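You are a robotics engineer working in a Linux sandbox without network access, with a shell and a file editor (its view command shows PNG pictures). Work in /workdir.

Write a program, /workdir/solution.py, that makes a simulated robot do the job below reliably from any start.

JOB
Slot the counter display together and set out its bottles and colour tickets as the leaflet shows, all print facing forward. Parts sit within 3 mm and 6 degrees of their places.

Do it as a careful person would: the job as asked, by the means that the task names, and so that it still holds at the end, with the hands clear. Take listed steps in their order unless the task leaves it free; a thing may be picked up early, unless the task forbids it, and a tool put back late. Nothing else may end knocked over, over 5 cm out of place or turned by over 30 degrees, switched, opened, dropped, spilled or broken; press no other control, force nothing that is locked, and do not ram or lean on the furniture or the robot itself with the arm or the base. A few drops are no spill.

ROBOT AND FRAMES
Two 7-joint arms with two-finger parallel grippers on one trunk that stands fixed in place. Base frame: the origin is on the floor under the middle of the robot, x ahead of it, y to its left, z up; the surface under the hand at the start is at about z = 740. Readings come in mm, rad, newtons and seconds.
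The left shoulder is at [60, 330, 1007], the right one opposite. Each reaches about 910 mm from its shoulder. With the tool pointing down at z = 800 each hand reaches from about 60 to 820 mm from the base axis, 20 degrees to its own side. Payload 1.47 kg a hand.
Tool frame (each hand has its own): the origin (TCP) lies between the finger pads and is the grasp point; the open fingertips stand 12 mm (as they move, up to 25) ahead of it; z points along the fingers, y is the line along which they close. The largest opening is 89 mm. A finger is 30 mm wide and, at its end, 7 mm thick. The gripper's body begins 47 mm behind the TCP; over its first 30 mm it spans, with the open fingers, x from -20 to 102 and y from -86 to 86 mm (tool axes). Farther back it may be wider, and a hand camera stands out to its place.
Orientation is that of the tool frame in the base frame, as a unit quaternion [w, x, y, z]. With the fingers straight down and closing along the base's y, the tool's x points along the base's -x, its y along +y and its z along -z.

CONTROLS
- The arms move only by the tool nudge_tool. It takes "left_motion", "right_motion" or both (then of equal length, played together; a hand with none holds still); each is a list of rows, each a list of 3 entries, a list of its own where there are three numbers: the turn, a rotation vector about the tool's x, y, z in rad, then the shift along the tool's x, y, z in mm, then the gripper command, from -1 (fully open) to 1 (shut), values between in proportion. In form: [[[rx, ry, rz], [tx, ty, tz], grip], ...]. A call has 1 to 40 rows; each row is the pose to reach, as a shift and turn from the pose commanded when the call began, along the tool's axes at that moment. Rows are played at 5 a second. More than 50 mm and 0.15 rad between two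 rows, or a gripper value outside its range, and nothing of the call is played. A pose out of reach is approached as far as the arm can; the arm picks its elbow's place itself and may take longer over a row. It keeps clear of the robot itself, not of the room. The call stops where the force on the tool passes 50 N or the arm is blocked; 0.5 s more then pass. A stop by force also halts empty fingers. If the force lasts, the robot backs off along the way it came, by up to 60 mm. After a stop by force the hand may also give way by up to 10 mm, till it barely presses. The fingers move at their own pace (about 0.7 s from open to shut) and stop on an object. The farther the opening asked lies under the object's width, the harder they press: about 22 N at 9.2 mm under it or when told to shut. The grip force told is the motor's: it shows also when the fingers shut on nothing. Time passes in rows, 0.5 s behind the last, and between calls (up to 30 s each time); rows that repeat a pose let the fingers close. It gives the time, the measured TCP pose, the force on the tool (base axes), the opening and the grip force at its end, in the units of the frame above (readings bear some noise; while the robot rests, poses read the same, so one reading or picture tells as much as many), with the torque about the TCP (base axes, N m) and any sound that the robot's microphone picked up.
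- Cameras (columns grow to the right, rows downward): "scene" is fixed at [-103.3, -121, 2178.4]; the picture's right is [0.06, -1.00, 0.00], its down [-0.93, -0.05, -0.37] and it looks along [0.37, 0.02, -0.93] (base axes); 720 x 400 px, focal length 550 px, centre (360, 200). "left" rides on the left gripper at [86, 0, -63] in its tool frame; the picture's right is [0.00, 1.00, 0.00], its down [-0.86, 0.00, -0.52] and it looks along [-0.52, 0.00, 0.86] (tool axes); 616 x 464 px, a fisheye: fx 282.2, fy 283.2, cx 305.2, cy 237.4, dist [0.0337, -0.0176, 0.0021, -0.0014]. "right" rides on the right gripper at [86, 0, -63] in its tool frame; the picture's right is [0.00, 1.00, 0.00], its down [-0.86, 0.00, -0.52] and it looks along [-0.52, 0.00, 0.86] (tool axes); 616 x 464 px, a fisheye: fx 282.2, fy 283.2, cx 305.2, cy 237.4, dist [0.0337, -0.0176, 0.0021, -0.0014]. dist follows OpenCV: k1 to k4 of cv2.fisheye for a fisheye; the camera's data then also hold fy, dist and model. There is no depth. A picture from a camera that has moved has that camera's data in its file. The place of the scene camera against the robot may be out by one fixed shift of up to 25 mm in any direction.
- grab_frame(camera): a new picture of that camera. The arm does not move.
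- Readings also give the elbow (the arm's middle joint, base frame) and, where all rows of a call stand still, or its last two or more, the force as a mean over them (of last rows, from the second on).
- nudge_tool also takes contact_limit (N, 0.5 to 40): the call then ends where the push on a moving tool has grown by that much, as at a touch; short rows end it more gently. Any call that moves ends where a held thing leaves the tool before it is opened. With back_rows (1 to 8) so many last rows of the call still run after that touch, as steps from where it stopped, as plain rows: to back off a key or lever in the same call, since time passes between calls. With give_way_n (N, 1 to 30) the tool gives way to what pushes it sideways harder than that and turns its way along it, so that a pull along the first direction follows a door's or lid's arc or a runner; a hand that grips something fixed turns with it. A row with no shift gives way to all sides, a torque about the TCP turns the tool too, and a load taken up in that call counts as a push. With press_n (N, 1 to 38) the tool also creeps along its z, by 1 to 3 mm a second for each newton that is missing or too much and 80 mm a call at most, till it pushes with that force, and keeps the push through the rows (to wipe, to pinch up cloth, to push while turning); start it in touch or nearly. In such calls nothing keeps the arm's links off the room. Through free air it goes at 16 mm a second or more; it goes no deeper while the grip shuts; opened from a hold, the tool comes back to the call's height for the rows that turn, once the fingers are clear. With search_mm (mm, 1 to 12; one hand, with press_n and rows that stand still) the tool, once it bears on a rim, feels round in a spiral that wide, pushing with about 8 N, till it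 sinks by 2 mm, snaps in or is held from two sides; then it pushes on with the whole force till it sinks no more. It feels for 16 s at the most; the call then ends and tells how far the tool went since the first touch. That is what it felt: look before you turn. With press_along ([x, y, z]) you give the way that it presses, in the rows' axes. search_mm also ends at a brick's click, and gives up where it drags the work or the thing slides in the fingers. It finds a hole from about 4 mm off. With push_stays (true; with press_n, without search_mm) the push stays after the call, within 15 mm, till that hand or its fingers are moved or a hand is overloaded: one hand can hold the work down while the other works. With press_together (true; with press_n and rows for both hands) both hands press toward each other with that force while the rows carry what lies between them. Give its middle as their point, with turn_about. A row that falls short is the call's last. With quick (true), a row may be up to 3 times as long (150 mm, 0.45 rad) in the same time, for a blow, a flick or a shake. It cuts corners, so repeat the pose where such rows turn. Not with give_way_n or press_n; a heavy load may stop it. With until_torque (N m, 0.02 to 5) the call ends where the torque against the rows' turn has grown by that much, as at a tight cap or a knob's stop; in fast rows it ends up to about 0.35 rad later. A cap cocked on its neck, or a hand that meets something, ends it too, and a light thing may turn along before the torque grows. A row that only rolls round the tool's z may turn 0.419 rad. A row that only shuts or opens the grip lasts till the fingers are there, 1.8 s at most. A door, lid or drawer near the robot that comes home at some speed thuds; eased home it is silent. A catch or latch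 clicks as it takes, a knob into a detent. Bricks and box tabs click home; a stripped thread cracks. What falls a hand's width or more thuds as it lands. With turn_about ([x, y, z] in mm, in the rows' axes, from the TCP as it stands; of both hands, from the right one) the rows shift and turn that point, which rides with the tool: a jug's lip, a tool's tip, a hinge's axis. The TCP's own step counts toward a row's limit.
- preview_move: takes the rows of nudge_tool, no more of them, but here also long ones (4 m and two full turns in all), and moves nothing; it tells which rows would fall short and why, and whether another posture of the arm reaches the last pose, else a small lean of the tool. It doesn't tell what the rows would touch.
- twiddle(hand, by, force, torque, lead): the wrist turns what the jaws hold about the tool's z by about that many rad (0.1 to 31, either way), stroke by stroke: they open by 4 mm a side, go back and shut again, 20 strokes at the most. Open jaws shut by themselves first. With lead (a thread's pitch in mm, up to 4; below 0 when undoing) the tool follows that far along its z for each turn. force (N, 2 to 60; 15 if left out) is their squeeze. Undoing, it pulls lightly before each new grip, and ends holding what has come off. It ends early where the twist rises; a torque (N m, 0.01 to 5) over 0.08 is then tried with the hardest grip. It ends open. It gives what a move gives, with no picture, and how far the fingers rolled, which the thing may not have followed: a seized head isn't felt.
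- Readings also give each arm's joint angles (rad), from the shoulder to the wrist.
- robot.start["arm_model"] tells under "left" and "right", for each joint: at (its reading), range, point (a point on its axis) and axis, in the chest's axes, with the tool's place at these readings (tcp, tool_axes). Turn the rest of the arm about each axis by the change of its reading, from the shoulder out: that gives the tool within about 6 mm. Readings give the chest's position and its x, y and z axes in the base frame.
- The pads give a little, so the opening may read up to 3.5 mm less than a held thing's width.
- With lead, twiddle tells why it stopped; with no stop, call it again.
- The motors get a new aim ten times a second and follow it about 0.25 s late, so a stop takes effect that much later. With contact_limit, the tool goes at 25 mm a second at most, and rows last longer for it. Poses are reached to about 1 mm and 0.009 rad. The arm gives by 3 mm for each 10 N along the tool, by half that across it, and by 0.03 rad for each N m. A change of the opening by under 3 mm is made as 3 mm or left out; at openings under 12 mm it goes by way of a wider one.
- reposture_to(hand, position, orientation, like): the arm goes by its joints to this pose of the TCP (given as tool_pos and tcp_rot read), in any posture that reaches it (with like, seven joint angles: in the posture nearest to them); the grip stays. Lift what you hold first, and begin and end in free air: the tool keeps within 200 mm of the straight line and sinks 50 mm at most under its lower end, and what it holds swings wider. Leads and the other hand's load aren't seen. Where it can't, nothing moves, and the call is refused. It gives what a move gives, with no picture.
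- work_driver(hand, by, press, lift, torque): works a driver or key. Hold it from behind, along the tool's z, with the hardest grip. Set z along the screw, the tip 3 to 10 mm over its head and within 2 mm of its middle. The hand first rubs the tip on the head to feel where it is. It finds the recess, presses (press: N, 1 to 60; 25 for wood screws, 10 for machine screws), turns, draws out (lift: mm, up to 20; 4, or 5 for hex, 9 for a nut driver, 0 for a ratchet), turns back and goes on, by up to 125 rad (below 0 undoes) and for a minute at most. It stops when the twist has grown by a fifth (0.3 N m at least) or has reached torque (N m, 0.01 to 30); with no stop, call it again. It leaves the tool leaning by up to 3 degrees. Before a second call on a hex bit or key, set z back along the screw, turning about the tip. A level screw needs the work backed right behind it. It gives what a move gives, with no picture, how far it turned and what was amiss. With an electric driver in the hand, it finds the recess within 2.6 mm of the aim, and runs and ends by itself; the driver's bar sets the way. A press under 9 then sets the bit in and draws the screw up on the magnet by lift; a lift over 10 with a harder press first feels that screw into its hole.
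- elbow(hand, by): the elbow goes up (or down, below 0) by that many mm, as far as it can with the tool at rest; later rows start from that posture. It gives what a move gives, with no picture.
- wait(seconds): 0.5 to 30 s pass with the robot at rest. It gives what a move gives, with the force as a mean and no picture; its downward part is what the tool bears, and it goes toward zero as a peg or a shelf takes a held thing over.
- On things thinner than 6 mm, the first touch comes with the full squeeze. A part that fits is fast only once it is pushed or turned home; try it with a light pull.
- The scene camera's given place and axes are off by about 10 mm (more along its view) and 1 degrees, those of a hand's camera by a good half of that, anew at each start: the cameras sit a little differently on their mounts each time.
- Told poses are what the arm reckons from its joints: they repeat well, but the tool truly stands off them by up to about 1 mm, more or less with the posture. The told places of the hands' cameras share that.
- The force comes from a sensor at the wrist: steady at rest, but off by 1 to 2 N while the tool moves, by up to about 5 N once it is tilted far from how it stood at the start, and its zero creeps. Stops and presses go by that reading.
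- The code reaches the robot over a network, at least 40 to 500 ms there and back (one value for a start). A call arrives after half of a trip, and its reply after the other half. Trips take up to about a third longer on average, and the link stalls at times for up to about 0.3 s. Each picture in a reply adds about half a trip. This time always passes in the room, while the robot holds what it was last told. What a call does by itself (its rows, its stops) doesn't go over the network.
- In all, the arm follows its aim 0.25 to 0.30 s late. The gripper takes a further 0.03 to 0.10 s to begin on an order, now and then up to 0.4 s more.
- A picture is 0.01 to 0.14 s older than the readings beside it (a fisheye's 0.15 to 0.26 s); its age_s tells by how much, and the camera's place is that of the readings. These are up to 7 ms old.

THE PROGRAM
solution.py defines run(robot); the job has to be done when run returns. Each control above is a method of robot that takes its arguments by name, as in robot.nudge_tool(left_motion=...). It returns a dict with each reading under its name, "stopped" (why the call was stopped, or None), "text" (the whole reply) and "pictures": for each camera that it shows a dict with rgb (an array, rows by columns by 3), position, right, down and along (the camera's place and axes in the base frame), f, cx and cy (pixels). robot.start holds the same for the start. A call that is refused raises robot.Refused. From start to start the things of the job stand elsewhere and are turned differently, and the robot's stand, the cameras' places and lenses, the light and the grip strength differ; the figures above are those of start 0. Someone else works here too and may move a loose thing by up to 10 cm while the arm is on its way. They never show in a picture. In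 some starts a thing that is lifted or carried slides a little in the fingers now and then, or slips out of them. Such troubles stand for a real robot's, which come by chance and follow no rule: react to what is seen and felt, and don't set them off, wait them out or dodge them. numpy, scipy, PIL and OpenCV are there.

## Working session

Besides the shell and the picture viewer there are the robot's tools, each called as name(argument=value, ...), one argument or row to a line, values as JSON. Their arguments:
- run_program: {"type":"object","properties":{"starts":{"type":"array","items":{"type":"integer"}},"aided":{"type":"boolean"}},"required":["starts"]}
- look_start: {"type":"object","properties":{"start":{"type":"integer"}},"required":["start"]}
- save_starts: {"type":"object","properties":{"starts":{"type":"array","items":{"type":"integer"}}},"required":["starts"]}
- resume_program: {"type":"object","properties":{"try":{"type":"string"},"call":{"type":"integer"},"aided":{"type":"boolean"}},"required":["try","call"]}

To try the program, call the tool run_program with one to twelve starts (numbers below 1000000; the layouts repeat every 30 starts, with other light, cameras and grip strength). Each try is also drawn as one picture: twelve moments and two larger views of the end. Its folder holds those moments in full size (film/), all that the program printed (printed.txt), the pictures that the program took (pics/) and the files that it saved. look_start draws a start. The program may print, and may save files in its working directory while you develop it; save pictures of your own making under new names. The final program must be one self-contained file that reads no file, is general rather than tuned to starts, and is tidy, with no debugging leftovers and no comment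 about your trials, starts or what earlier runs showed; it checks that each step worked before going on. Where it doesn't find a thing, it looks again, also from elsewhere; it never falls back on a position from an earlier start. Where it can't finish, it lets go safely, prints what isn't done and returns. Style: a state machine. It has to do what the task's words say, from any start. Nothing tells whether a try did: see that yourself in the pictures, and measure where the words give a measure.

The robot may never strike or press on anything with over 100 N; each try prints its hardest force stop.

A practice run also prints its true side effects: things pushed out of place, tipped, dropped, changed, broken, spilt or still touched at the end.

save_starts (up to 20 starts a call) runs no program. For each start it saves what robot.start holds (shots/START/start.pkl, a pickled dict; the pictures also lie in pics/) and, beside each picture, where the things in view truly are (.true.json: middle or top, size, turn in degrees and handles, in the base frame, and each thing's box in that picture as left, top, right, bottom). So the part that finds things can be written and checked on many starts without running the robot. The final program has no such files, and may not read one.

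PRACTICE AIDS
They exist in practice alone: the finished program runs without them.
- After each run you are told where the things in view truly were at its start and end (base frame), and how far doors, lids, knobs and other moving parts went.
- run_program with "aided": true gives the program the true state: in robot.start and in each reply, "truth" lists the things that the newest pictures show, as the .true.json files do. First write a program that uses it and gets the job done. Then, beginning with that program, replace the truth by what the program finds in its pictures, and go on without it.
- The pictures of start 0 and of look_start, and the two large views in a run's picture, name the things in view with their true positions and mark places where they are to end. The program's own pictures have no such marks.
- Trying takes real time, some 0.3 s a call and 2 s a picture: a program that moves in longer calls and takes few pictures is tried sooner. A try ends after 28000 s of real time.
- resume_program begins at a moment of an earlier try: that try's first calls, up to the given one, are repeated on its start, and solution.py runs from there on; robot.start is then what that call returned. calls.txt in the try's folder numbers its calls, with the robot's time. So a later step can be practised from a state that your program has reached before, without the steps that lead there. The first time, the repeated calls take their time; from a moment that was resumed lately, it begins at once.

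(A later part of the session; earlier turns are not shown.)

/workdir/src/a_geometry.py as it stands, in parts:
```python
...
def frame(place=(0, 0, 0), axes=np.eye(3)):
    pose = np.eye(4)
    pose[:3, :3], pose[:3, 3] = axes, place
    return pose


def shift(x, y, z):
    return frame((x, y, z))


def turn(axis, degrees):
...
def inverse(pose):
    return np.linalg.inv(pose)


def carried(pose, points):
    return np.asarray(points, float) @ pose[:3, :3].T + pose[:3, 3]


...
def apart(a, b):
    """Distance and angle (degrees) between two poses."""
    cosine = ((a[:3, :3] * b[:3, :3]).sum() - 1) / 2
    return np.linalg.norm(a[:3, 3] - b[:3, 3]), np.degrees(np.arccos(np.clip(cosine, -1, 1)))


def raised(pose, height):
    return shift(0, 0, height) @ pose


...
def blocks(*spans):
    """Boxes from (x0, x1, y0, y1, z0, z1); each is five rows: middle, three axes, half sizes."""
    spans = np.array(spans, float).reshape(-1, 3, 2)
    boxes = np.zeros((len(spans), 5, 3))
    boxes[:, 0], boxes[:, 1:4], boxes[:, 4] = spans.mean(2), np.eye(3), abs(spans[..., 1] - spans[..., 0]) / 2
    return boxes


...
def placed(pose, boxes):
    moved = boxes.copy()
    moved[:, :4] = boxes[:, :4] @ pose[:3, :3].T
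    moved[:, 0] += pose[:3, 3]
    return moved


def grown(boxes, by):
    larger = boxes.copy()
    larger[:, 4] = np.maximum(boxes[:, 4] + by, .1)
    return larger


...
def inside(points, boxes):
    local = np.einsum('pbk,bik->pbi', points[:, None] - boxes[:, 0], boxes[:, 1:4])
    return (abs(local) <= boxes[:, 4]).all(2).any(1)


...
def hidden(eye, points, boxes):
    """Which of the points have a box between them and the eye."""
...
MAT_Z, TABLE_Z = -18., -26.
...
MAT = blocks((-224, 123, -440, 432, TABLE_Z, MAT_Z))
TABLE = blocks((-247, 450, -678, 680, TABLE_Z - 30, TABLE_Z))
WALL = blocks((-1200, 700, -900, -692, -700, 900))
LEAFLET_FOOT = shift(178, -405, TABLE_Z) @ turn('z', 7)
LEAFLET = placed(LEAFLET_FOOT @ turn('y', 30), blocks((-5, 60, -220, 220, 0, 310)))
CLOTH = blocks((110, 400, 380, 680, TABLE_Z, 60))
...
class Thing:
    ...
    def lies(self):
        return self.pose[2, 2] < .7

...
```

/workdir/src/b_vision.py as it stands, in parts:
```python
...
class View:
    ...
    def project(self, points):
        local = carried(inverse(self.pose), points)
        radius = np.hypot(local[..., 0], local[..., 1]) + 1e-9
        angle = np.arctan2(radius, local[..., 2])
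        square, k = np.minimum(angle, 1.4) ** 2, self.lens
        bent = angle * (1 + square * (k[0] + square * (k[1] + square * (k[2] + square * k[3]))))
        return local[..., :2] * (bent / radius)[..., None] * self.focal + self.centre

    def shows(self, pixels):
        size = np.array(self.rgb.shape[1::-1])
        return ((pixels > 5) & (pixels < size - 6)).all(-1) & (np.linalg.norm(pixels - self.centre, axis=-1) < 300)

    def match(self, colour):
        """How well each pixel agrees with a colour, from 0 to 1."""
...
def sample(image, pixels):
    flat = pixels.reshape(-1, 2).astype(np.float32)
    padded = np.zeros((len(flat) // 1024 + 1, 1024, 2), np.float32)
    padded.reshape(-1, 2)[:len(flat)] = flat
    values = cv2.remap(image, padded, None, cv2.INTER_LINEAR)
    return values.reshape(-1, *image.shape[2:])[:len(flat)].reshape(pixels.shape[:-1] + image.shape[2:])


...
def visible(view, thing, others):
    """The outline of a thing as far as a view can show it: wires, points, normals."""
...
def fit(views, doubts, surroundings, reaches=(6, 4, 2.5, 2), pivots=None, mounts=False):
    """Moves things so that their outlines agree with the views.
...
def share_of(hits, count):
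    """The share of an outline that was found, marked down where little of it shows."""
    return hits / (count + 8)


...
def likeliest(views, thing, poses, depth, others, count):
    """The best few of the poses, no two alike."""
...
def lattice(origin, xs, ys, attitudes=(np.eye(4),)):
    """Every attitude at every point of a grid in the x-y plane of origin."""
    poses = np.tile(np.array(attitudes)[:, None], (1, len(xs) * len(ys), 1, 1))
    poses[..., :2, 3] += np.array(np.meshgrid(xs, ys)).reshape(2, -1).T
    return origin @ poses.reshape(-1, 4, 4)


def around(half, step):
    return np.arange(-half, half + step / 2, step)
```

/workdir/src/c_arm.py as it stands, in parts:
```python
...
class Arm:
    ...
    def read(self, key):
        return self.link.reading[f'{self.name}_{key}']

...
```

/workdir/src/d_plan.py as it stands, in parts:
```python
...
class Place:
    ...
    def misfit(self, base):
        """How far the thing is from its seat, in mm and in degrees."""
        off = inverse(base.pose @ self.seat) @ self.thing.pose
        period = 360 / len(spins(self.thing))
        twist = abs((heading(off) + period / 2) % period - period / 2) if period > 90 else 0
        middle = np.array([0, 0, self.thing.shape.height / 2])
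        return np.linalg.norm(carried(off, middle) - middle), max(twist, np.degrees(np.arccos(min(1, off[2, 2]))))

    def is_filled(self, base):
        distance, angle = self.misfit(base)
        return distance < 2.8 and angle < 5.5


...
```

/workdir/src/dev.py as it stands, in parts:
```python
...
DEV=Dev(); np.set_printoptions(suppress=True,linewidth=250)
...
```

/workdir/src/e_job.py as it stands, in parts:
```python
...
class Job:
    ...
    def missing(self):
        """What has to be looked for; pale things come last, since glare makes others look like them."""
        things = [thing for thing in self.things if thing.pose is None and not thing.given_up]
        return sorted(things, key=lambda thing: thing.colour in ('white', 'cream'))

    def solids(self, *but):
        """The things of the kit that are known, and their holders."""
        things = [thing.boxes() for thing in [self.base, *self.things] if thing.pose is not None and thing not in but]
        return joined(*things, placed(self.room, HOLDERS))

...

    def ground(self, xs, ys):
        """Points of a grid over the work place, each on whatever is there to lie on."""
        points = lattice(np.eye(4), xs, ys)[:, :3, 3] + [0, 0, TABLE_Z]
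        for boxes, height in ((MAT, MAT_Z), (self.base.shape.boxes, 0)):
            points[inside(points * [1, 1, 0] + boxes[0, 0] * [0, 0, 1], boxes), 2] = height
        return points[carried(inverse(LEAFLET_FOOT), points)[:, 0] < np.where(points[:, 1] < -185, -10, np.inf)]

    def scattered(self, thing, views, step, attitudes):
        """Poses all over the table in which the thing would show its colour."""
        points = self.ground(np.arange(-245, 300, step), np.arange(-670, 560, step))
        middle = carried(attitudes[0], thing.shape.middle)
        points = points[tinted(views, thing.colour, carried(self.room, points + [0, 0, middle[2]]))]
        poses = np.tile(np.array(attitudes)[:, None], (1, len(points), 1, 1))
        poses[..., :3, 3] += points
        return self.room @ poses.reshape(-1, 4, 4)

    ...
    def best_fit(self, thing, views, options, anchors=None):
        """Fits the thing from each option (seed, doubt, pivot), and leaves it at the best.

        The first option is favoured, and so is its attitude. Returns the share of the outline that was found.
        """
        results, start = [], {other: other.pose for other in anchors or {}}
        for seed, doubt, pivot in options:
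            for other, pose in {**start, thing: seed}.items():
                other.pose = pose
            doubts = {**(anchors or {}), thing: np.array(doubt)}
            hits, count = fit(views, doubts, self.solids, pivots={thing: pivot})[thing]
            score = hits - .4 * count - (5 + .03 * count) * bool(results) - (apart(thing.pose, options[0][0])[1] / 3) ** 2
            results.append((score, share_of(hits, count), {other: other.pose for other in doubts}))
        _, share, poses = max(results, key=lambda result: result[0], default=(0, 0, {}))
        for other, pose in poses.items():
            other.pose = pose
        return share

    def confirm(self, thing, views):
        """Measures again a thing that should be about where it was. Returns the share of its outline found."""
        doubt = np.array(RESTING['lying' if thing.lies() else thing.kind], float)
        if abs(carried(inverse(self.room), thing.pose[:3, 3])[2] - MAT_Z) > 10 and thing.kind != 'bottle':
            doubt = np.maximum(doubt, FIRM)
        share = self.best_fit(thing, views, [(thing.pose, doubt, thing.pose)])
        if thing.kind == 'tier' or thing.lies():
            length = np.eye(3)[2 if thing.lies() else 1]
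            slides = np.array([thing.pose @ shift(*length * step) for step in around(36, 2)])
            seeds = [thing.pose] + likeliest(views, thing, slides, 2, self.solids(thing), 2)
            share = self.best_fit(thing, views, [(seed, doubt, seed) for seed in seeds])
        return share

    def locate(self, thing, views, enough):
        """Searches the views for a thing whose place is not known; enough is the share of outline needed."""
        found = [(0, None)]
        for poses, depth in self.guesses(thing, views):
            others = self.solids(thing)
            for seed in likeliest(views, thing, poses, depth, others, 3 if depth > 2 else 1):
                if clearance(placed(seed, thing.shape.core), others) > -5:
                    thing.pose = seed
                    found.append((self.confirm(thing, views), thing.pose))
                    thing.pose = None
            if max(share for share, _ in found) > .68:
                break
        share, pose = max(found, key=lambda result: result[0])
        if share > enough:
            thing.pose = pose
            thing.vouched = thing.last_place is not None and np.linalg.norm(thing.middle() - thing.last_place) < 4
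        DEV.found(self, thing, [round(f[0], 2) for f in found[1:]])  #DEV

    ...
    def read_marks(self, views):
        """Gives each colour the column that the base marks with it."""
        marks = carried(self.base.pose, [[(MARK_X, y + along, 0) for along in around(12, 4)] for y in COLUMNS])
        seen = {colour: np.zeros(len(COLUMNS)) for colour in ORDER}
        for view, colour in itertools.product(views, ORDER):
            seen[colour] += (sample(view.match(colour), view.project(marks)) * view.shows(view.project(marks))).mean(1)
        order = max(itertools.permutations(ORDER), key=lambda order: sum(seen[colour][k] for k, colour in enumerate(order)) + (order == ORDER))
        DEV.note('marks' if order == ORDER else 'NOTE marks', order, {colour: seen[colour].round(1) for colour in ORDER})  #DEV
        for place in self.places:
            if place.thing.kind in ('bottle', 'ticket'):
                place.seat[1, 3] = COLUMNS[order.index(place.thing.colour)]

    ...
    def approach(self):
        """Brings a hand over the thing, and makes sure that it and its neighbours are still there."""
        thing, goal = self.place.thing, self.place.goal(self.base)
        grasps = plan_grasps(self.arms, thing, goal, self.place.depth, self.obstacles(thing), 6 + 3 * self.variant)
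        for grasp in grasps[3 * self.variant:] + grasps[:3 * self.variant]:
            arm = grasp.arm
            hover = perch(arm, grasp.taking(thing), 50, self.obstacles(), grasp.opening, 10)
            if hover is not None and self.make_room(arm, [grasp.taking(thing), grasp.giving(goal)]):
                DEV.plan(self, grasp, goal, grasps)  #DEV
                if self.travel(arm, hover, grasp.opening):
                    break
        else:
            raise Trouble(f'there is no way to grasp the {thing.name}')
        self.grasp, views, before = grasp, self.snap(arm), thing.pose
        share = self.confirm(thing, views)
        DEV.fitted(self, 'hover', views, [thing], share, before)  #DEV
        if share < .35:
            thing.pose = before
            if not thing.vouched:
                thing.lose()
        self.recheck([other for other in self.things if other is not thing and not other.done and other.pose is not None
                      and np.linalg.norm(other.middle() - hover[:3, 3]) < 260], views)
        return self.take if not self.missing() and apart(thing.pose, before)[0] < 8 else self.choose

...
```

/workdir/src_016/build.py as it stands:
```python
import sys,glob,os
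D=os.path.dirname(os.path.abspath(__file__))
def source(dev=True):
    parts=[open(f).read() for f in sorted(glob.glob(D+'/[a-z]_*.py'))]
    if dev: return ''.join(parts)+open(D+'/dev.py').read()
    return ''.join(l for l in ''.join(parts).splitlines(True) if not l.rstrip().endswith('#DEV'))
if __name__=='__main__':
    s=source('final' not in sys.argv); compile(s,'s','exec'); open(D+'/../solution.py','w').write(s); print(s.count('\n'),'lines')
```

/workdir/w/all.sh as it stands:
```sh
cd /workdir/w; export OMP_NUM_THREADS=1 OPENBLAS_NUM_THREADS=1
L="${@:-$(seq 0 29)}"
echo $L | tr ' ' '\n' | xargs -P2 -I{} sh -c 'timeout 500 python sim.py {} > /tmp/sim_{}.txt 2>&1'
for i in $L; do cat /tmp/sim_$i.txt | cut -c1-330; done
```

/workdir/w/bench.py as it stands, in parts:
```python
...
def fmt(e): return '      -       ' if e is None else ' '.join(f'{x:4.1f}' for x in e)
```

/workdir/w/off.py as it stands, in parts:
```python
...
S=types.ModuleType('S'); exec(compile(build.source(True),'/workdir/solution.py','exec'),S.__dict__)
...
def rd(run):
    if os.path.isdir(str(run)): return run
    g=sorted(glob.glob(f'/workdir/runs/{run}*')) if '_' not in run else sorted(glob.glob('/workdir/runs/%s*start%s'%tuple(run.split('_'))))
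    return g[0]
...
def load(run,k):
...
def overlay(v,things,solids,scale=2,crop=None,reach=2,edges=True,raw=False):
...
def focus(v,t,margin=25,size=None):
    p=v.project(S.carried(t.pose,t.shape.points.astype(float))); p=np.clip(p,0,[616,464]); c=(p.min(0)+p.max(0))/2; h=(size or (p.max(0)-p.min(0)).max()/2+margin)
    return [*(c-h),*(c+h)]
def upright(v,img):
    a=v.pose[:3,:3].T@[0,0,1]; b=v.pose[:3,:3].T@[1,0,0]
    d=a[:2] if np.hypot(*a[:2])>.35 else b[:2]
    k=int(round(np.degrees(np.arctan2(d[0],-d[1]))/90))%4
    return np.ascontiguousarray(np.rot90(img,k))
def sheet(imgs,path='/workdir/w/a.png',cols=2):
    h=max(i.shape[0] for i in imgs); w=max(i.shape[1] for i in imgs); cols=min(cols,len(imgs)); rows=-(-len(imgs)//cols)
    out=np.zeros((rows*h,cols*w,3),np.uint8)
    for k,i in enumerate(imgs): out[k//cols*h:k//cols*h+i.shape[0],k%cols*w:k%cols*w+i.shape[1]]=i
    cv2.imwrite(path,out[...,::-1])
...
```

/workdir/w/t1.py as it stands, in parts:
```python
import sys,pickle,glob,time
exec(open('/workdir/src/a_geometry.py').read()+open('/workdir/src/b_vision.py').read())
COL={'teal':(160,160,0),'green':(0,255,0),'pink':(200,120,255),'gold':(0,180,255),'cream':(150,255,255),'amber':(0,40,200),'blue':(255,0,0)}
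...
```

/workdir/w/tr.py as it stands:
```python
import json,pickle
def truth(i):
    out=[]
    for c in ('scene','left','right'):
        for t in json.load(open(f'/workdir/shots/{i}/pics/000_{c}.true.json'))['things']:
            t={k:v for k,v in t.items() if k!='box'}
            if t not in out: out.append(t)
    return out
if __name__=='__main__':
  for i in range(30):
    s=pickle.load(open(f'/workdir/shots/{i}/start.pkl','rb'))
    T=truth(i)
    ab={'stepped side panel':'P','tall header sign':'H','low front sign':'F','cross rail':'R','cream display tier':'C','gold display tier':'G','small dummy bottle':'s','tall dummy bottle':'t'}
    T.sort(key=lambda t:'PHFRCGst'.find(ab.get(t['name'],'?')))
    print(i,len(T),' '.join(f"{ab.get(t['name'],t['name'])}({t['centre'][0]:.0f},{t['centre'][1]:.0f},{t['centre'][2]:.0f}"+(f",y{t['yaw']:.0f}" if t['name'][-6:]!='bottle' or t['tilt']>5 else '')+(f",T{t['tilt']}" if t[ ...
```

View /workdir/w/a.png

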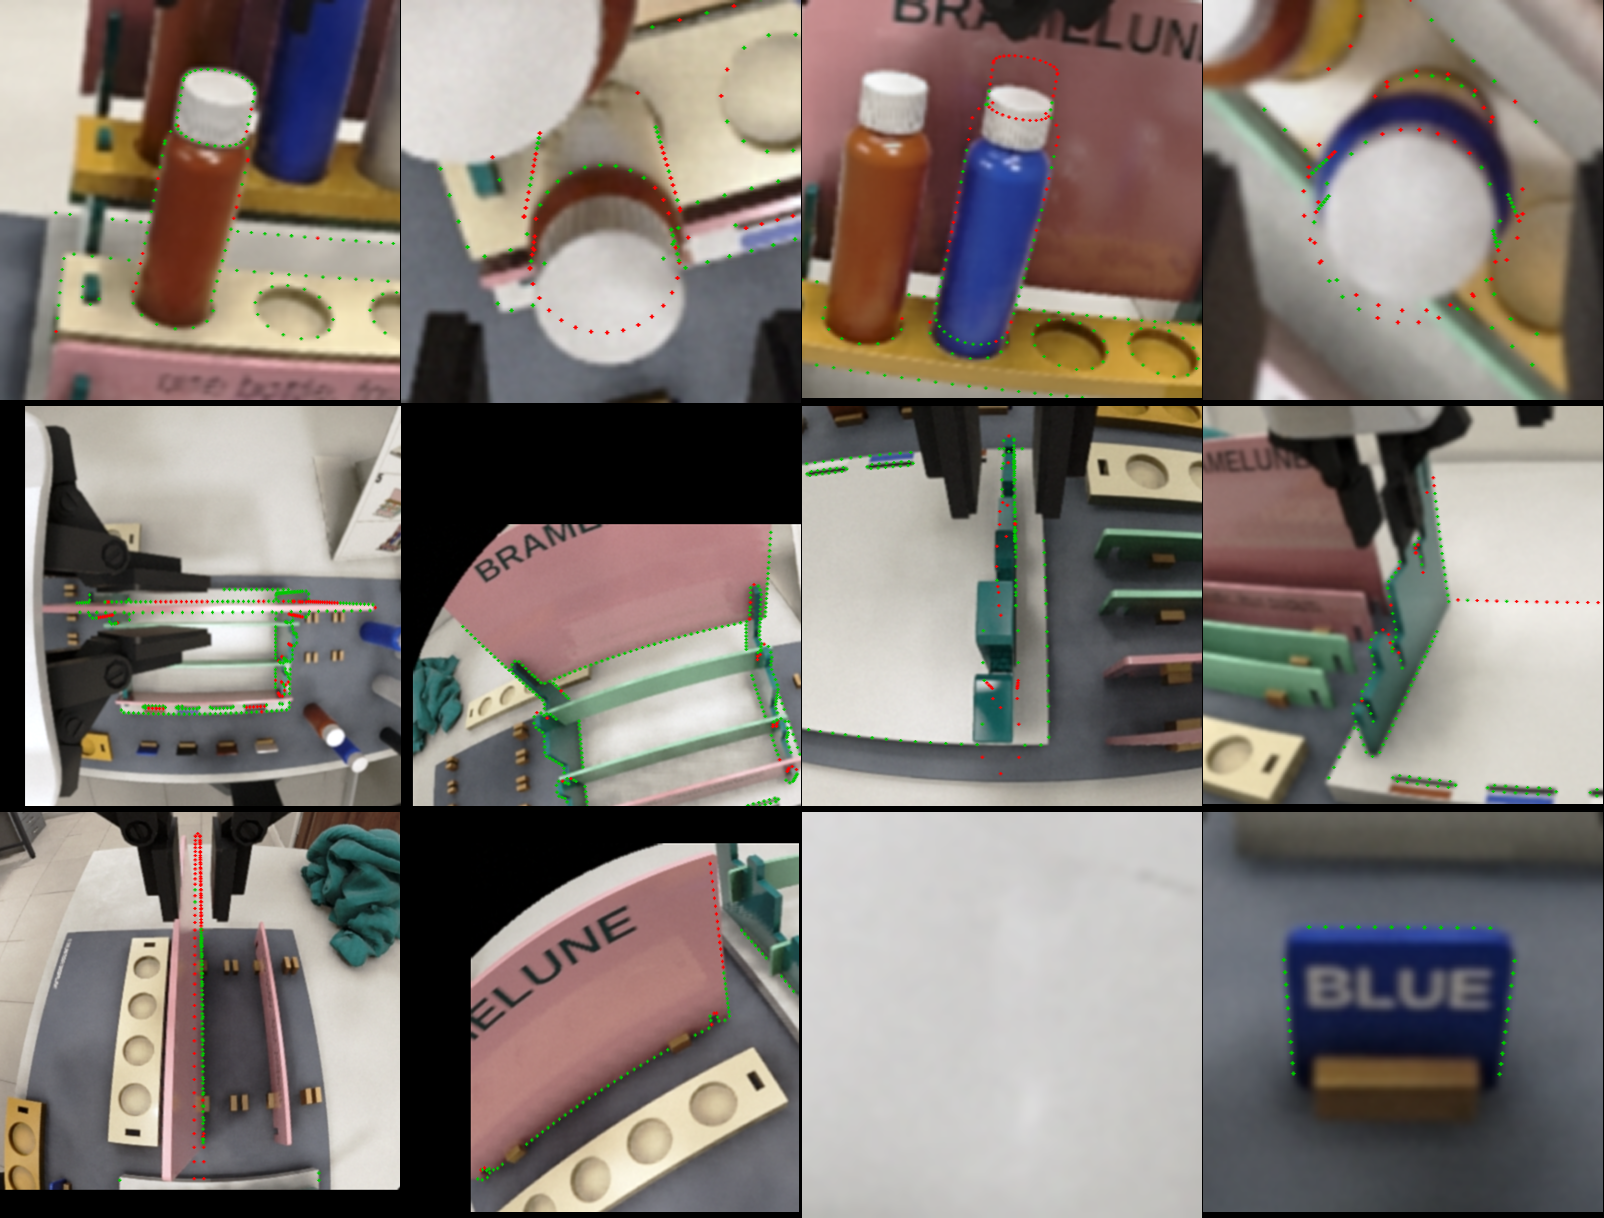

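```bash
cd /workdir; python - <<'P'
p='src/e_job.py'; s=open(p).read()
old=s[s.index("        results, start = [], {other: other.pose"):s.index("    def confirm(self")]
new='''        results, start = [], {other: other.pose for other in anchors or {}}
        for seed, doubt, pivot in options:
            for other, pose in {**start, thing: seed}.items():
                other.pose = pose
            doubts = {**(anchors or {}), thing: np.array(doubt)}
            hits, count = fit(views, doubts, self.solids, pivots={thing: pivot})[thing]
            score = hits - .4 * count - (5 + .03 * count) * bool(results) - (apart(thing.pose, options[0][0])[1] / 3) ** 2
            if not results or share_of(hits, count) > results[0][1] + .04:
                results.append((score, share_of(hits, count), {other: other.pose for other in doubts}))
        _, share, poses = max(results, key=lambda result: result[0])
        for other, pose in poses.items():
            other.pose = pose
        return share

'''
s=s.replace(old,new)
s=s.replace("""        return self.take if not self.missing() and apart(thing.pose, before)[0] < 8 else self.choose""","""        if self.missing() or apart(thing.pose, before)[0] > 8 or self.place.final and self.place.is_filled(self.base):
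            return self.choose
        return self.take""")
open(p,'w').write(s)
p='src/d_plan.py'; s=open(p).read()
s=s.replace("""        middle = np.array([0, 0, self.thing.shape.height / 2])
        return np.linalg.norm(carried(off, middle) - middle), max(""","""        axis = np.array([(0, 0, 0), (0, 0, self.thing.shape.height / 2)])
        return np.linalg.norm(carried(off, axis) - axis, axis=1).min(), max(""")
open(p,'w').write(s)
P
cd w; export OMP_NUM_THREADS=1; cat > b7.py <<'E'
"""locate on survey dumps"""
from bench import *
from tr import truth
S.DEV.loud=True; S.DEV.found=lambda job,t,sh:out.append((t,sh))
for run in sys.argv[1:]:
    J,V,T,D=load(run,1); i=int(run.split('_')[1]); tr=truth(i%30); n=8
    l=[l for l in open(rd(run)+'/log.txt') if ' cal ' in l][0].split(); n=int(l[4])
    for t in J.things: t.pose=None
    out=[]; t0=time.time()
    for t in J.missing(): J.locate(t,V[n:],.55)
    print(run,'cpu',round(time.time()-t0),'views',n,len(V)-n)
    for t,sh in out:
        e=None
        if t.pose is not None and t.kind!='ticket':
            c=S.carried(t.pose,(0,0,t.shape.height/2)); e=min((c-x['centre'] for x in tr),key=np.linalg.norm)
        if t.pose is None or max(sh)<.62 or e is not None and abs(e).max()>2 or len(sh)>1 and sorted(sh)[-2]>.45: print('    ',t.name,[float(x) for x in sh],fmt(e))
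    J.read_marks(V[:n])
E
python b7.py 016_0 016_1 016_3 > /tmp/b1 2>&1 & python b7.py 016_6 016_7 016_8 > /tmp/b2 2>&1; wait; cat /tmp/b1 /tmp/b2 | cut -c1-260
```

```text
016_0 cpu 62 views 8 7
     gold tier [0.85, 0.85, 0.85] -1.0  0.6  0.3
     tall black bottle [0.8, 0.56, 0.33] -0.3  0.2 -0.5
     small amber bottle [0.77, 0.76] -0.4  0.8  0.4
     small blue bottle [0.84, 0.64] -0.3  0.5  0.5
     cream tier [0.94, 0.71, 0.94] -1.0  0.5  0.1
     tall white bottle [0.86, 0.47] -0.1  0.5 -0.8
marks ('amber', 'blue', 'white', 'black') {'amber': array([6.9, 0. , 0. , 0. ]), 'blue': array([0. , 6.7, 0. , 0. ]), 'white': array([0. , 0. , 7. , 6.5]), 'black': array([0. , 0. , 0. , 2.2])}
016_1 cpu 101 views 8 7
     gold tier [0.83, 0.84, 0.83]  0.3 -0.4 -0.8
     tall amber bottle [0.72, 0.46, 0.27] -0.7 -0.9 -0.3
     tall blue bottle [0.8, 0.48, 0.44] -0.5 -0.8 -0.4
     tall black bottle [0.41, 0.23, 0.29, 0.39, 0.41, 0.45]       -       
     small blue bottle [0.79, 0.7] -0.2 -0.6  0.1
     small black bottle [0.83, 0.47, 0.53] -0.6 -1.5 -0.8
     cream tier [0.92, 0.92, 0.92]  0.4 -0.7 -0.8
marks ('amber', 'blue', 'white', 'black') {'amber': array([6.3, 0. , 0. , 0. ]), 'blue': array([0. , 5.7, 0. , 0. ]), 'white': array([0. , 0. , 6. , 5.5]), 'black': array([0. , 0. , 0. , 1.9])}
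016_3 cpu 75 views 8 7
     gold tier [0.87, 0.87, 0.61]  0.4  0.4  0.2
     tall amber bottle [0.67, 0.31, 0.43, 0.36, 0.34, 0.26]  4.9 -2.2 -5.2
     tall black bottle [0.83, 0.83, 0.44]  2.5  0.2 -0.5
     cream tier [0.86, 0.48]  1.0  1.1  0.8
marks ('amber', 'blue', 'white', 'black') {'amber': array([7.1, 0. , 0. , 0. ]), 'blue': array([0. , 5.8, 0. , 0. ]), 'white': array([0., 0., 7., 7.]), 'black': array([0. , 0. , 0. , 0.8])}
016_6 cpu 95 views 8 7
     gold tier [0.84, 0.85, 0.84]  0.1 -0.0 -0.8
     tall amber bottle [0.83, 0.83, 0.65]  0.5 -0.5 -1.0
     tall blue bottle [0.86, 0.46, 0.38]  0.9 -0.2 -1.2
     small blue bottle [0.85, 0.85]  0.4 -0.0 -0.2
     small black bottle [0.82, 0.53, 0.42]  0.7 -0.5 -1.4
     amber ticket [0.54, 0.87]       -       
     cream tier [0.89, 0.89, 0.88]  0.2 -0.3 -0.8
marks ('amber', 'blue', 'white', 'black') {'amber': array([6.9, 0. , 0. , 0. ]), 'blue': array([0. , 6.4, 0. , 0. ]), 'white': array([0. , 0. , 7. , 6.7]), 'black': array([0. , 0. , 0. , 1.3])}
016_7 cpu 75 views 8 7
     gold tier [0.81, 0.81, 0.81] -0.4 -1.0  0.3
     tall amber bottle [0.76, 0.34, 0.48]  0.1 -0.3  0.9
     tall black bottle [0.78, 0.78, 0.43]  0.5 -0.6  0.1
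     black ticket [0.61]       -       
     cream tier [0.9, 0.66, 0.9] -0.4 -1.1  0.6
marks ('amber', 'blue', 'white', 'black') {'amber': array([5.2, 0. , 0. , 0. ]), 'blue': array([0. , 4.9, 0. , 0. ]), 'white': array([0., 0., 6., 6.]), 'black': array([0. , 0. , 0. , 0.9])}
016_8 cpu 227 views 8 7
     gold tier [0.88, 0.89, 0.63]  0.1  0.6 -0.1
     tall black bottle [0.83, 0.87, 0.62]  2.8 -1.3 -4.3
     cream tier [0.92, 0.66, 0.92] -0.2  0.2 -0.0
     tall white bottle [0.74, 0.36, 0.5] -0.4 -0.1 -0.5
     small white bottle [0.32, 0.57] -2.3  1.3  1.8
marks ('amber', 'blue', 'white', 'black') {'amber': array([7.6, 0. , 0. , 0. ]), 'blue': array([0. , 6.7, 0. , 0. ]), 'white': array([0. , 0. , 7. , 6.6]), 'black': array([0., 0., 0., 2.])}
```

```bash
cd /workdir/w; export OMP_NUM_THREADS=1; cat > b8.py <<'E'
from bench import *
from tr import truth
imgs=[]; S.DEV.found=lambda *a:None
for arg in sys.argv[1:]:
    run,name=arg.split(':'); J,V,T,D=load(run,1); V=V[8:]; t=J.by[name.replace('_',' ')]; tr=truth(int(run.split('_')[1])%30); t.pose=None
    oc=J.confirm
    def cf(th,v):
        seed=th.pose; s=oc(th,v); print('   ',(S.inverse(J.room)@seed)[:3,3].round(),'->',(S.inverse(J.room)@th.pose)[:3,3].round(1),th.lies(),round(s,2)); return s
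    J.confirm=cf; J.locate(t,V,.3)
    c=S.carried(t.pose,(0,0,t.shape.height/2)); x=min(tr,key=lambda x:np.linalg.norm(c-x['centre'])); print(arg,'true',S.carried(S.inverse(J.room),x['centre']).round(1),x['tilt'],x['name'])
    for v in V:
        if len(S.visible(v,t,J.solids(t))[0])>10:
            cr=focus(v,t,15); imgs.append(upright(v,overlay(v,[t],J.solids,320/(int(cr[2])-int(cr[0])),cr)))
sheet(imgs,cols=5)
E
python b8.py 016_3:tall_amber_bottle 016_8:tall_black_bottle 016_1:tall_black_bottle 016_8:small_white_bottle
```

```text
    [  87. -442.  -26.] -> [  77.2 -440.8  -23.7] False 0.82
    [  99. -450.  -26.] -> [  89.5 -446.   -23.6] False 0.49
    [ 103. -466.  -26.] -> [ 103.  -465.3  -25.7] False 0.45
016_3:tall_amber_bottle true [  72.4 -438.7   44.9] 0 tall dummy bottle
    [ 107. -394.  -18.] -> [ 110.8 -395.5  -19.2] False 0.83
    [ 127. -406.  -26.] -> [ 113.1 -396.7  -22.1] False 0.88
    [  95. -386.  -18.] -> [ 105.4 -393.   -18.6] False 0.6
016_8:tall_black_bottle true [ 110.4 -395.3   45.7] 0 tall dummy bottle
    [ -89. -462.  -26.] -> [ -88.6 -462.2  -26. ] False 0.33
    [-102. -571.   -8.] -> [-103.2 -570.1   -8. ] True 0.53
    [ -88. -445.   -7.] -> [ -84.8 -445.4   -7.7] True 0.67
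016_1:tall_black_bottle true [ -97.  -506.4   -8.1] 91 tall dummy bottle
    [ 115. -362.  -18.] -> [ 119.8 -365.5  -18.2] False 0.26Traceback (most recent call last):
  File "/workdir/w/b8.py", line 10, in <module>
    c=S.carried(t.pose,(0,0,t.shape.height/2)); x=min(tr,key=lambda x:np.linalg.norm(c-x['centre'])); print(arg,'true',S.carried(S.inverse(J.room),x['centre']).round(1),x['tilt'],x['name'])
  File "/workdir/solution.py", line 40, in carried
    return np.asarray(points, float) @ pose[:3, :3].T + pose[:3, 3]
                                       ~~~~^^^^^^^^
TypeError: 'NoneType' object is not subscriptable
```

View /workdir/w/a.png

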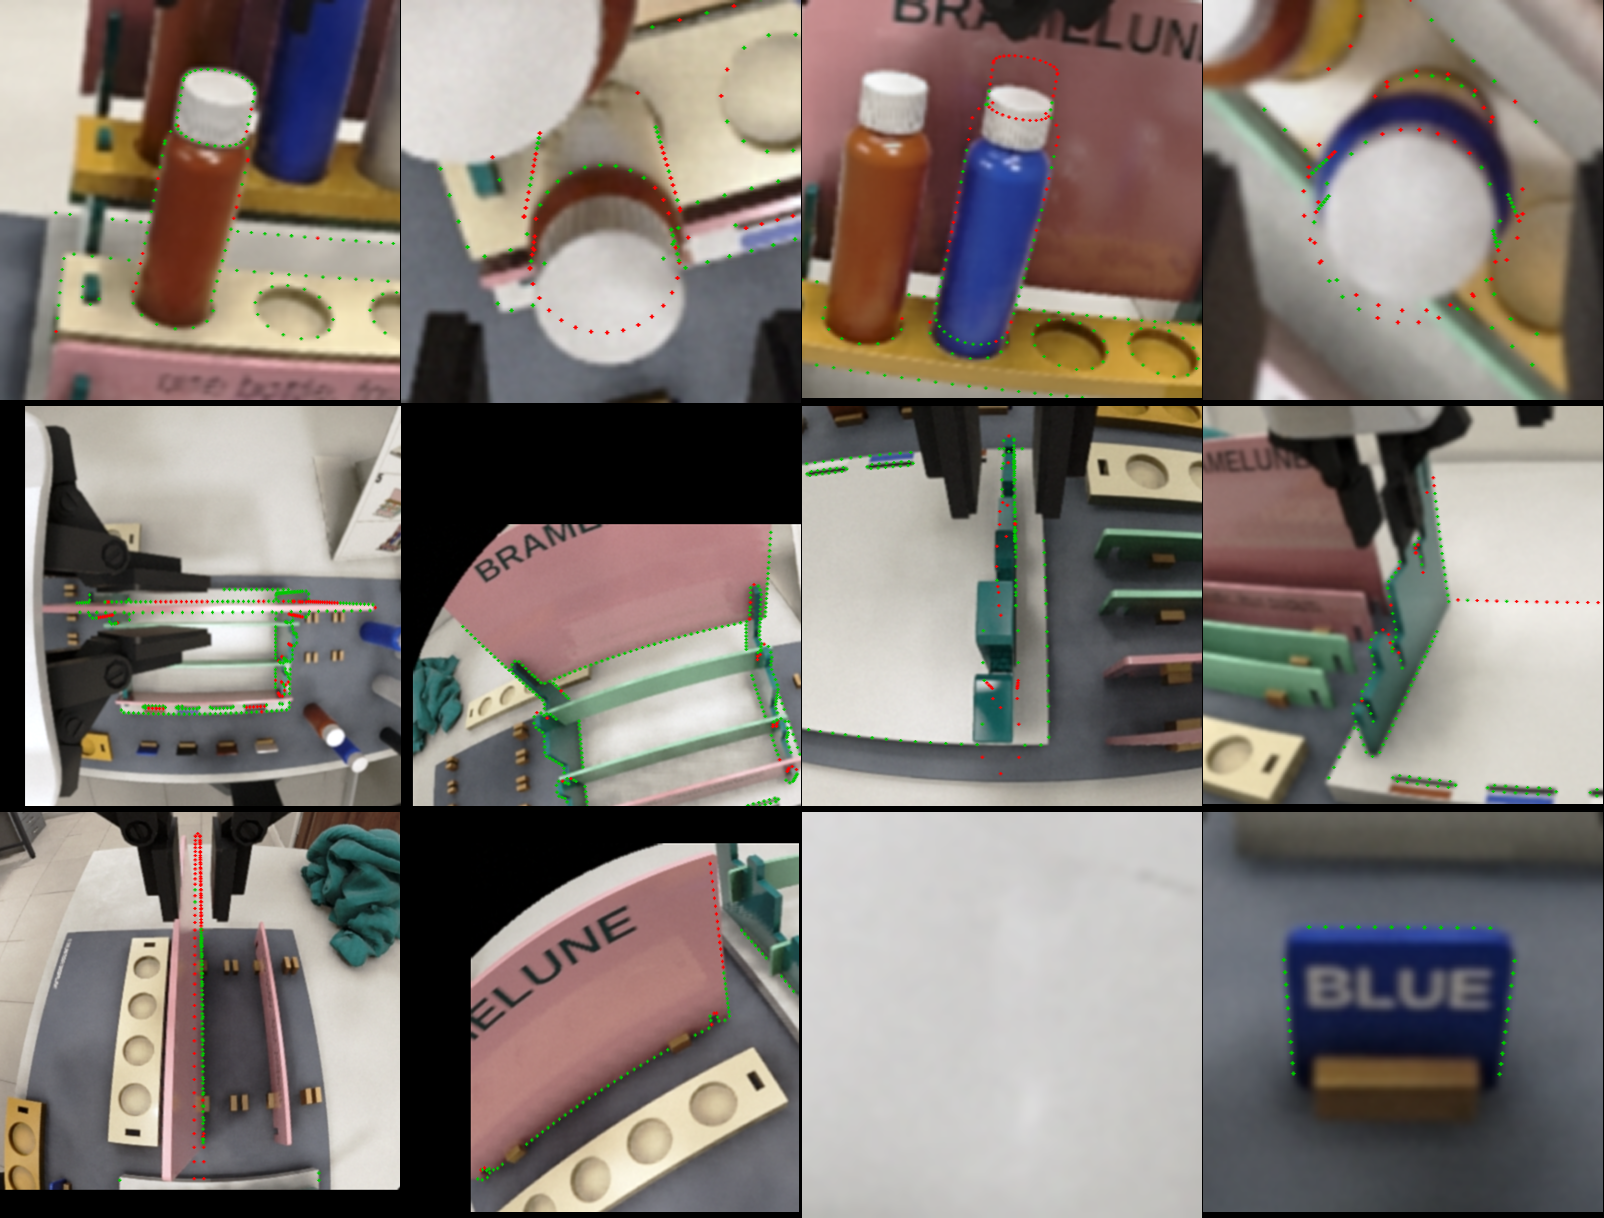

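```bash
cd /workdir/w; export OMP_NUM_THREADS=1; cat > b9.py <<'E'
from bench import *
imgs=[]
for run in sys.argv[1:]:
    J,V,T,D=load(run,1); xs=np.arange(330,-290,-1.5); ys=np.arange(720,-720,-1.5)
    P=S.carried(J.room,np.stack([*np.meshgrid(xs,ys,indexing='ij'),np.full((len(xs),len(ys)),-18.)],-1).reshape(-1,3))
    best=np.full(len(P),1e9); out=np.zeros((len(P),3))
    for v in V:
        px=v.project(P); ok=v.shows(px); eye=v.pose[:3,3]; d=np.linalg.norm((P-eye)[:,:2],axis=1)
        idx=np.nonzero(ok&(d<best))[0]; idx=idx[~S.hidden(eye,P[idx],S.grown(v.robot_boxes,4))]
        out[idx]=S.sample(v.rgb,px[idx]); best[idx]=d[idx]
    img=np.clip(out.reshape(len(xs),len(ys),3)*215,0,255).astype(np.uint8).copy()
    pp=lambda x,y:(int((720-y)/1.5),int((330-x)/1.5))
    for b,c in((S.MAT[0],(255,0,0)),(S.TABLE[0],(0,0,255)),(S.CLOTH[0],(0,255,0))): cv2.rectangle(img,pp(*(b[0]+b[4])[:2]),pp(*(b[0]-b[4])[:2]),c,1)
    imgs.append(img)
sheet(imgs,cols=2)
E
python b9.py 016_0 016_1 016_3 016_6 016_7 016_8
```

```text
(no output)
```

View /workdir/w/a.png

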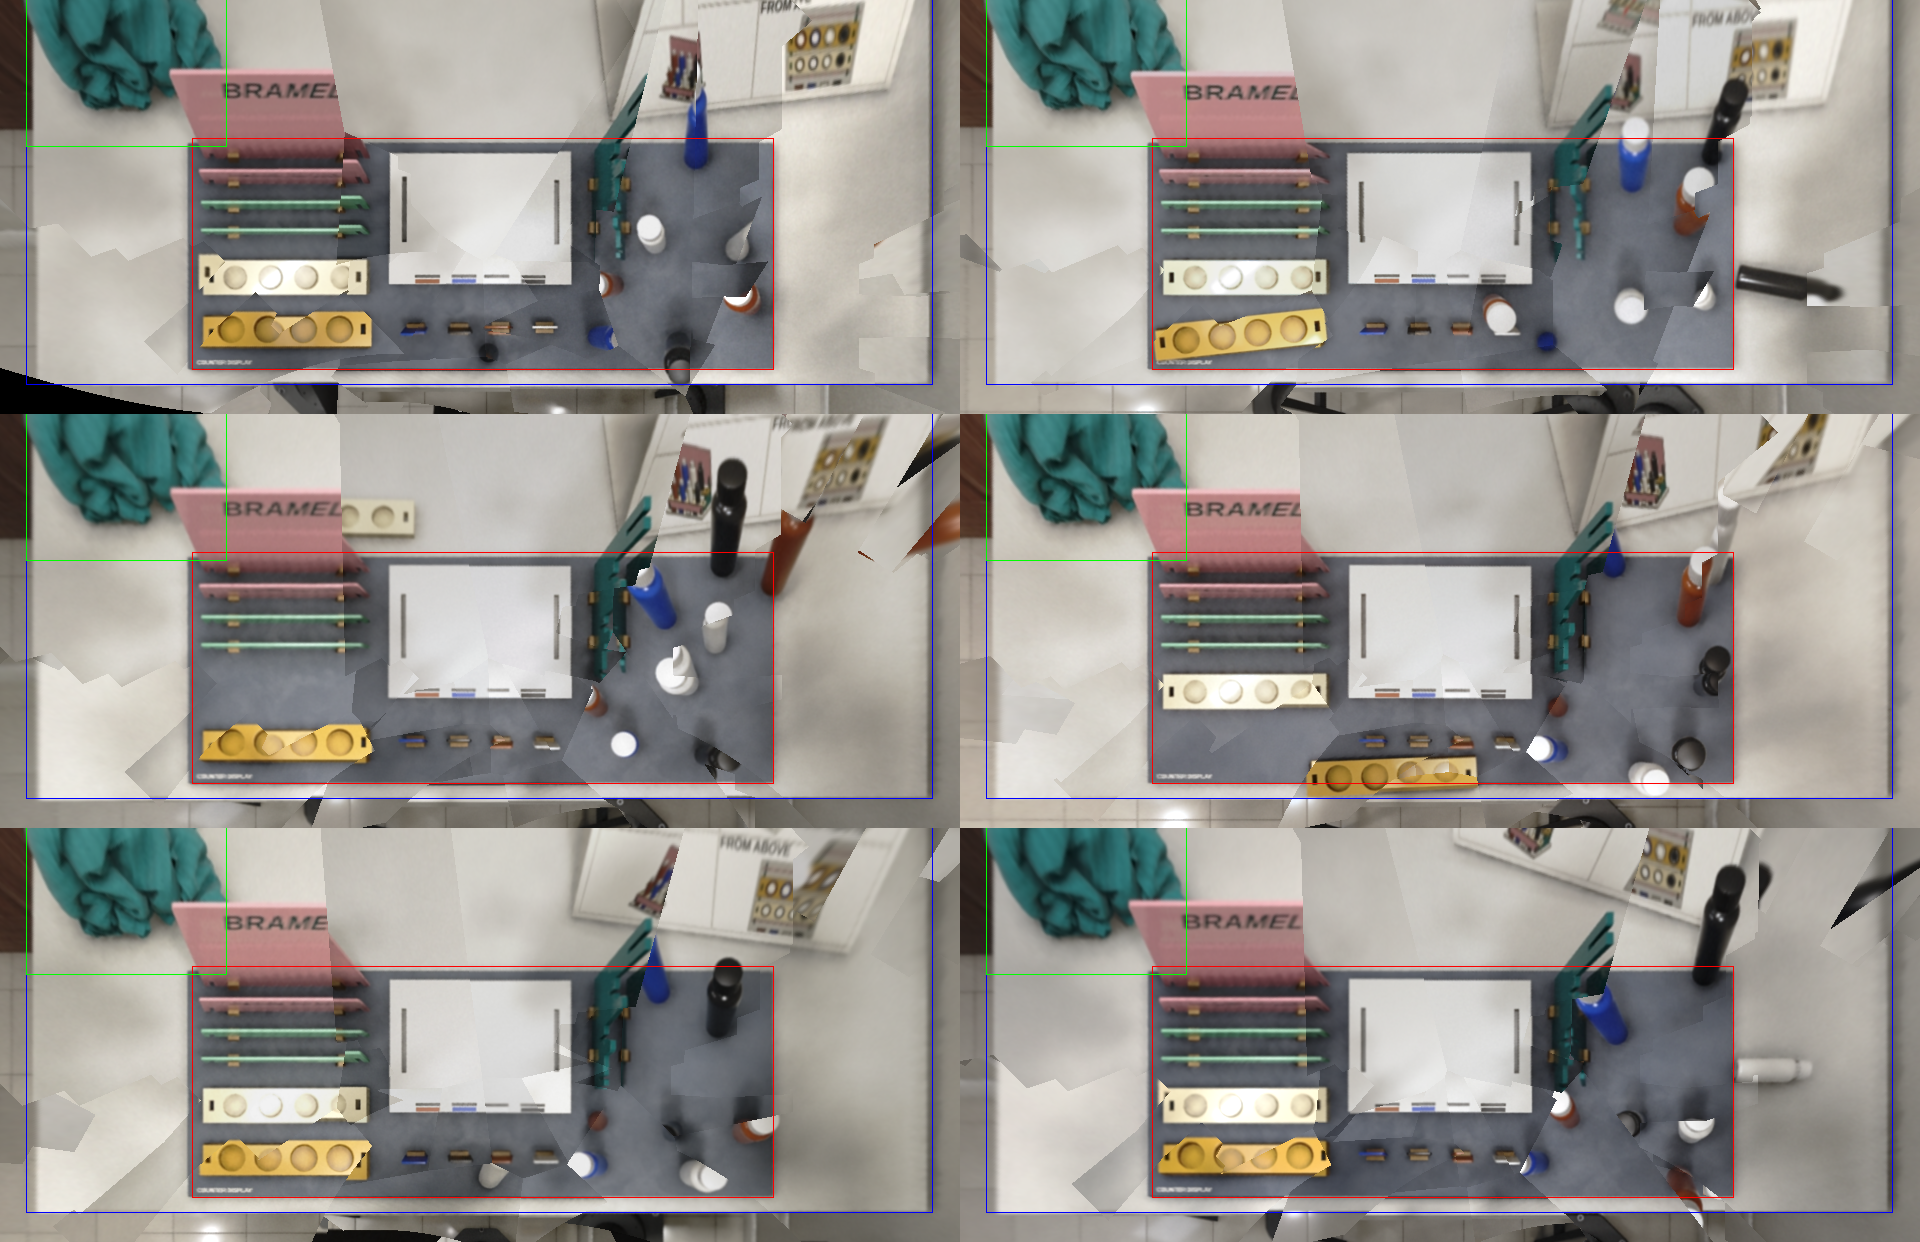

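```bash
cd /workdir; python - <<'P'
p='src/a_geometry.py'; s=open(p).read()
old=s[s.index("LEAFLET_FOOT ="):s.index("CLOTH =")]
s=s.replace(old,"LEAFLET = placed(shift(145, -390, TABLE_Z) @ turn('y', 30), blocks((-5, 90, -275, 275, 0, 310)))\n")
open(p,'w').write(s)
p='src/e_job.py'; s=open(p).read()
old=s[s.index("    def ground(self"):s.index("    def scattered(")]
new='''    def floored(self, points):
        """Points of the work place, each put on whatever is there to lie on."""
        points = points * [1, 1, 0] + [0, 0, TABLE_Z]
        for boxes, height in ((MAT, MAT_Z), (self.base.shape.boxes, 0)):
            points[inside(points * [1, 1, 0] + boxes[0, 0] * [0, 0, 1], boxes), 2] = height
        return points

    def ground(self, xs, ys):
        """Points of a grid over the work place, but not behind the leaflet."""
        points = self.floored(lattice(np.eye(4), xs, ys)[:, :3, 3])
        return points[(points[:, 0] < 200) | (points[:, 1] > -140)]

    def grounded(self, thing):
        """The thing's pose, set on the ground if it is nearly there."""
        middle = carried(inverse(self.room), thing.middle())
        above = middle[2] - self.floored(middle[None])[0, 2] - (thing.diameter / 2 if thing.lies() else thing.shape.middle[2])
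        return raised(thing.pose, -above * (abs(above) < 10))

'''
s=s.replace(old,new)
old=s[s.index("        if thing.kind == 'tier' or thing.lies():\n            length"):s.index("    def locate(")]
new='''        if thing.kind in ('tier', 'bottle'):
            seeds = [self.grounded(thing)]
            if thing.kind == 'tier' or thing.lies():
                slides = np.array([seeds[0] @ frame(np.eye(3)[2 if thing.lies() else 1] * step) for step in around(36, 2)])
                seeds += likeliest(views, thing, slides, 2, self.solids(thing), 2)
            share = self.best_fit(thing, views, [(seed, doubt, seed) for seed in seeds])
        return share

'''
s=s.replace(old,new)
s=s.replace("""            seen[colour] += (sample(view.match(colour), view.project(marks)) * view.shows(view.project(marks))).mean(1)""","""            match = view.match(colour) * (view.rgb.mean(2) if colour == 'white' else 1)
            seen[colour] += (sample(match, view.project(marks)) * view.shows(view.project(marks))).mean(1)""")
open(p,'w').write(s)
P
cd w; export OMP_NUM_THREADS=1; (python b7.py 016_1 016_3; python b1.py 016_1 016_3 016_7 | grep -v ticket) > /tmp/b1 2>&1 & (python b7.py 016_8; bash all.sh 8 6 > /dev/null; cat /tmp/sim_8.txt /tmp/sim_6.txt) > /tmp/b2 2>&1; wait; cat /tmp/b1 /tmp/b2 | cut -c1-260; cd ..; python src/build.py
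```

```text
016_1 cpu 115 views 8 7
     gold tier [0.84, 0.84, 0.84]  0.3 -0.4 -0.7
     tall amber bottle [0.73, 0.74, 0.27] -0.6 -0.9 -0.4
     tall blue bottle [0.8, 0.81, 0.56] -0.4 -0.8 -0.5
     tall black bottle [0.41, 0.25, 0.22, 0.41, 0.43, 0.43]       -       
     small blue bottle [0.77, 0.77] -0.2 -0.5  0.1
     small black bottle [0.83, 0.84, 0.82] -0.8 -1.4 -0.7
     cream tier [0.92, 0.92, 0.93]  0.4 -0.6 -0.8
     small white bottle [0.81, 0.81] -0.6 -0.5 -0.7
marks ('amber', 'blue', 'white', 'black') {'amber': array([6.3, 0. , 0. , 0. ]), 'blue': array([0. , 5.7, 0. , 0. ]), 'white': array([0. , 0. , 6.5, 2. ]), 'black': array([0. , 0. , 0. , 1.9])}
016_3 cpu 88 views 8 7
     gold tier [0.87, 0.88, 0.61]  0.4  0.4  0.1
     tall amber bottle [0.66, 0.32, 0.67, 0.36, 0.32, 0.24]  5.0 -2.3 -5.2
     tall blue bottle [0.82, 0.61, 0.27]  0.6  0.4  1.3
     tall black bottle [0.83, 0.83, 0.48]  2.2  0.3 -0.3
     small amber bottle [0.79, 0.79, 0.24]  0.6  0.8  1.4
     cream tier [0.86, 0.48]  0.9  0.9  0.8
marks ('amber', 'blue', 'white', 'black') {'amber': array([7.1, 0. , 0. , 0. ]), 'blue': array([0. , 5.8, 0. , 0. ]), 'white': array([0. , 0. , 7.7, 3.1]), 'black': array([0. , 0. , 0. , 0.8])}
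016_1 46 tall black bottle 0.31 0.58 -0.7 -1.9 -1.3 | -0.6 -0.6 -0.1 [np.float64(0.03), np.float64(0.37)]
016_1 47 tall black bottle 0.31 0.54  0.4  3.4 -1.0 | -0.1  3.4  0.1 [np.float64(0.03), np.float64(0.16)]
016_1 50 tall black bottle 0.25 0.45 -0.9 -1.4 -0.1 | -1.7 -4.2  1.8 [np.float64(0.05), np.float64(0.03)]
016_1 51 tall black bottle 0.33 0.58 -1.5 -3.2 -0.4 | -1.5 -3.3  0.0 [np.float64(0.2)]
016_3 28 header sign 0.68 0.81 -0.4  2.2  1.2 | -0.2  2.2  1.2 []
016_3 33 cream tier 0.78 0.92 -0.2 -14.4 -0.2 |  0.0  0.6  0.0 [np.float64(0.16), np.float64(0.43)]
016_7 6 right side panel 0.47 0.66 -2.1 -0.3  0.5 | -2.2 -0.3  0.5 []
016_7 10 middle rail 0.91 0.92 -0.7 -2.1  0.8 | -0.6 -2.1  0.8 []
016_7 22 front sign 0.85 0.89 -0.6 -2.6  0.9 | -0.6 -2.6  0.9 []
016_7 26 header sign 0.66 0.79 -0.7 -2.2  1.4 | -0.7 -2.1  1.4 []
bottle amber   n 3 old 0.51/0.58 new 0.62/0.72 err old 1.2/1.6 new 1.1/1.5 neg 0.09
bottle black   n 8 old 0.25/0.36 new 0.45/0.58 err old 1.6/3.4 new 1.9/4.2 neg 0.37
bottle blue    n 3 old 0.48/0.63 new 0.61/0.71 err old 1.3/1.6 new 1.1/1.5 neg 0.17
bottle white   n 3 old 0.59/0.73 new 0.57/0.75 err old 1.1/1.8 new 1.2/1.5 neg 0.26
panel          n 7 old 0.35/0.52 new 0.51/0.66 err old 1.1/2.1 new 1.1/2.2 neg 0.00
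strip          n15 old 0.66/0.78 new 0.67/0.82 err old 1.6/2.6 new 1.6/2.6 neg 0.00
tier cream     n 7 old 0.62/0.70 new 0.91/0.92 err old 12.2/14.4 new 0.7/1.0 neg 0.43
tier gold      n 9 old 0.62/0.69 new 0.75/0.81 err old 6.2/8.6 new 1.3/1.6 neg 0.20
016_8 cpu 252 views 8 7
     gold tier [0.89, 0.88, 0.63]  0.1  0.5 -0.2
     tall blue bottle [0.83, 0.34, 0.83] -1.3  0.7  0.1
     tall black bottle [0.83, 0.82, 0.82] -0.1 -0.1 -1.3
     small amber bottle [0.77, 0.78] -1.1  0.8  0.9
     cream tier [0.92, 0.66, 0.92] -0.2  0.2  0.0
     tall white bottle [0.72, 0.32, 0.73] -0.5  0.0 -0.3
     small white bottle [0.27]       -       
marks ('amber', 'blue', 'white', 'black') {'amber': array([7.6, 0. , 0. , 0. ]), 'blue': array([0. , 6.7, 0. , 0. ]), 'white': array([0. , 0. , 7.8, 2.5]), 'black': array([0., 0., 0., 2.])}
   plan right side panel 0 10.5 left [-12.   0.  87.] 180 180 lean 40 0
L8 [632. 145.] undone [] troubles 0 clock 1486 cpu 71 sw 55 32 (12, 1) {'wall': (6, 'right', '', 'raise_arms')}
L6 [582. 145.] undone [] troubles 0 clock 1509 cpu 61 sw 61 46 (6, 1) {}
1815 lines
```

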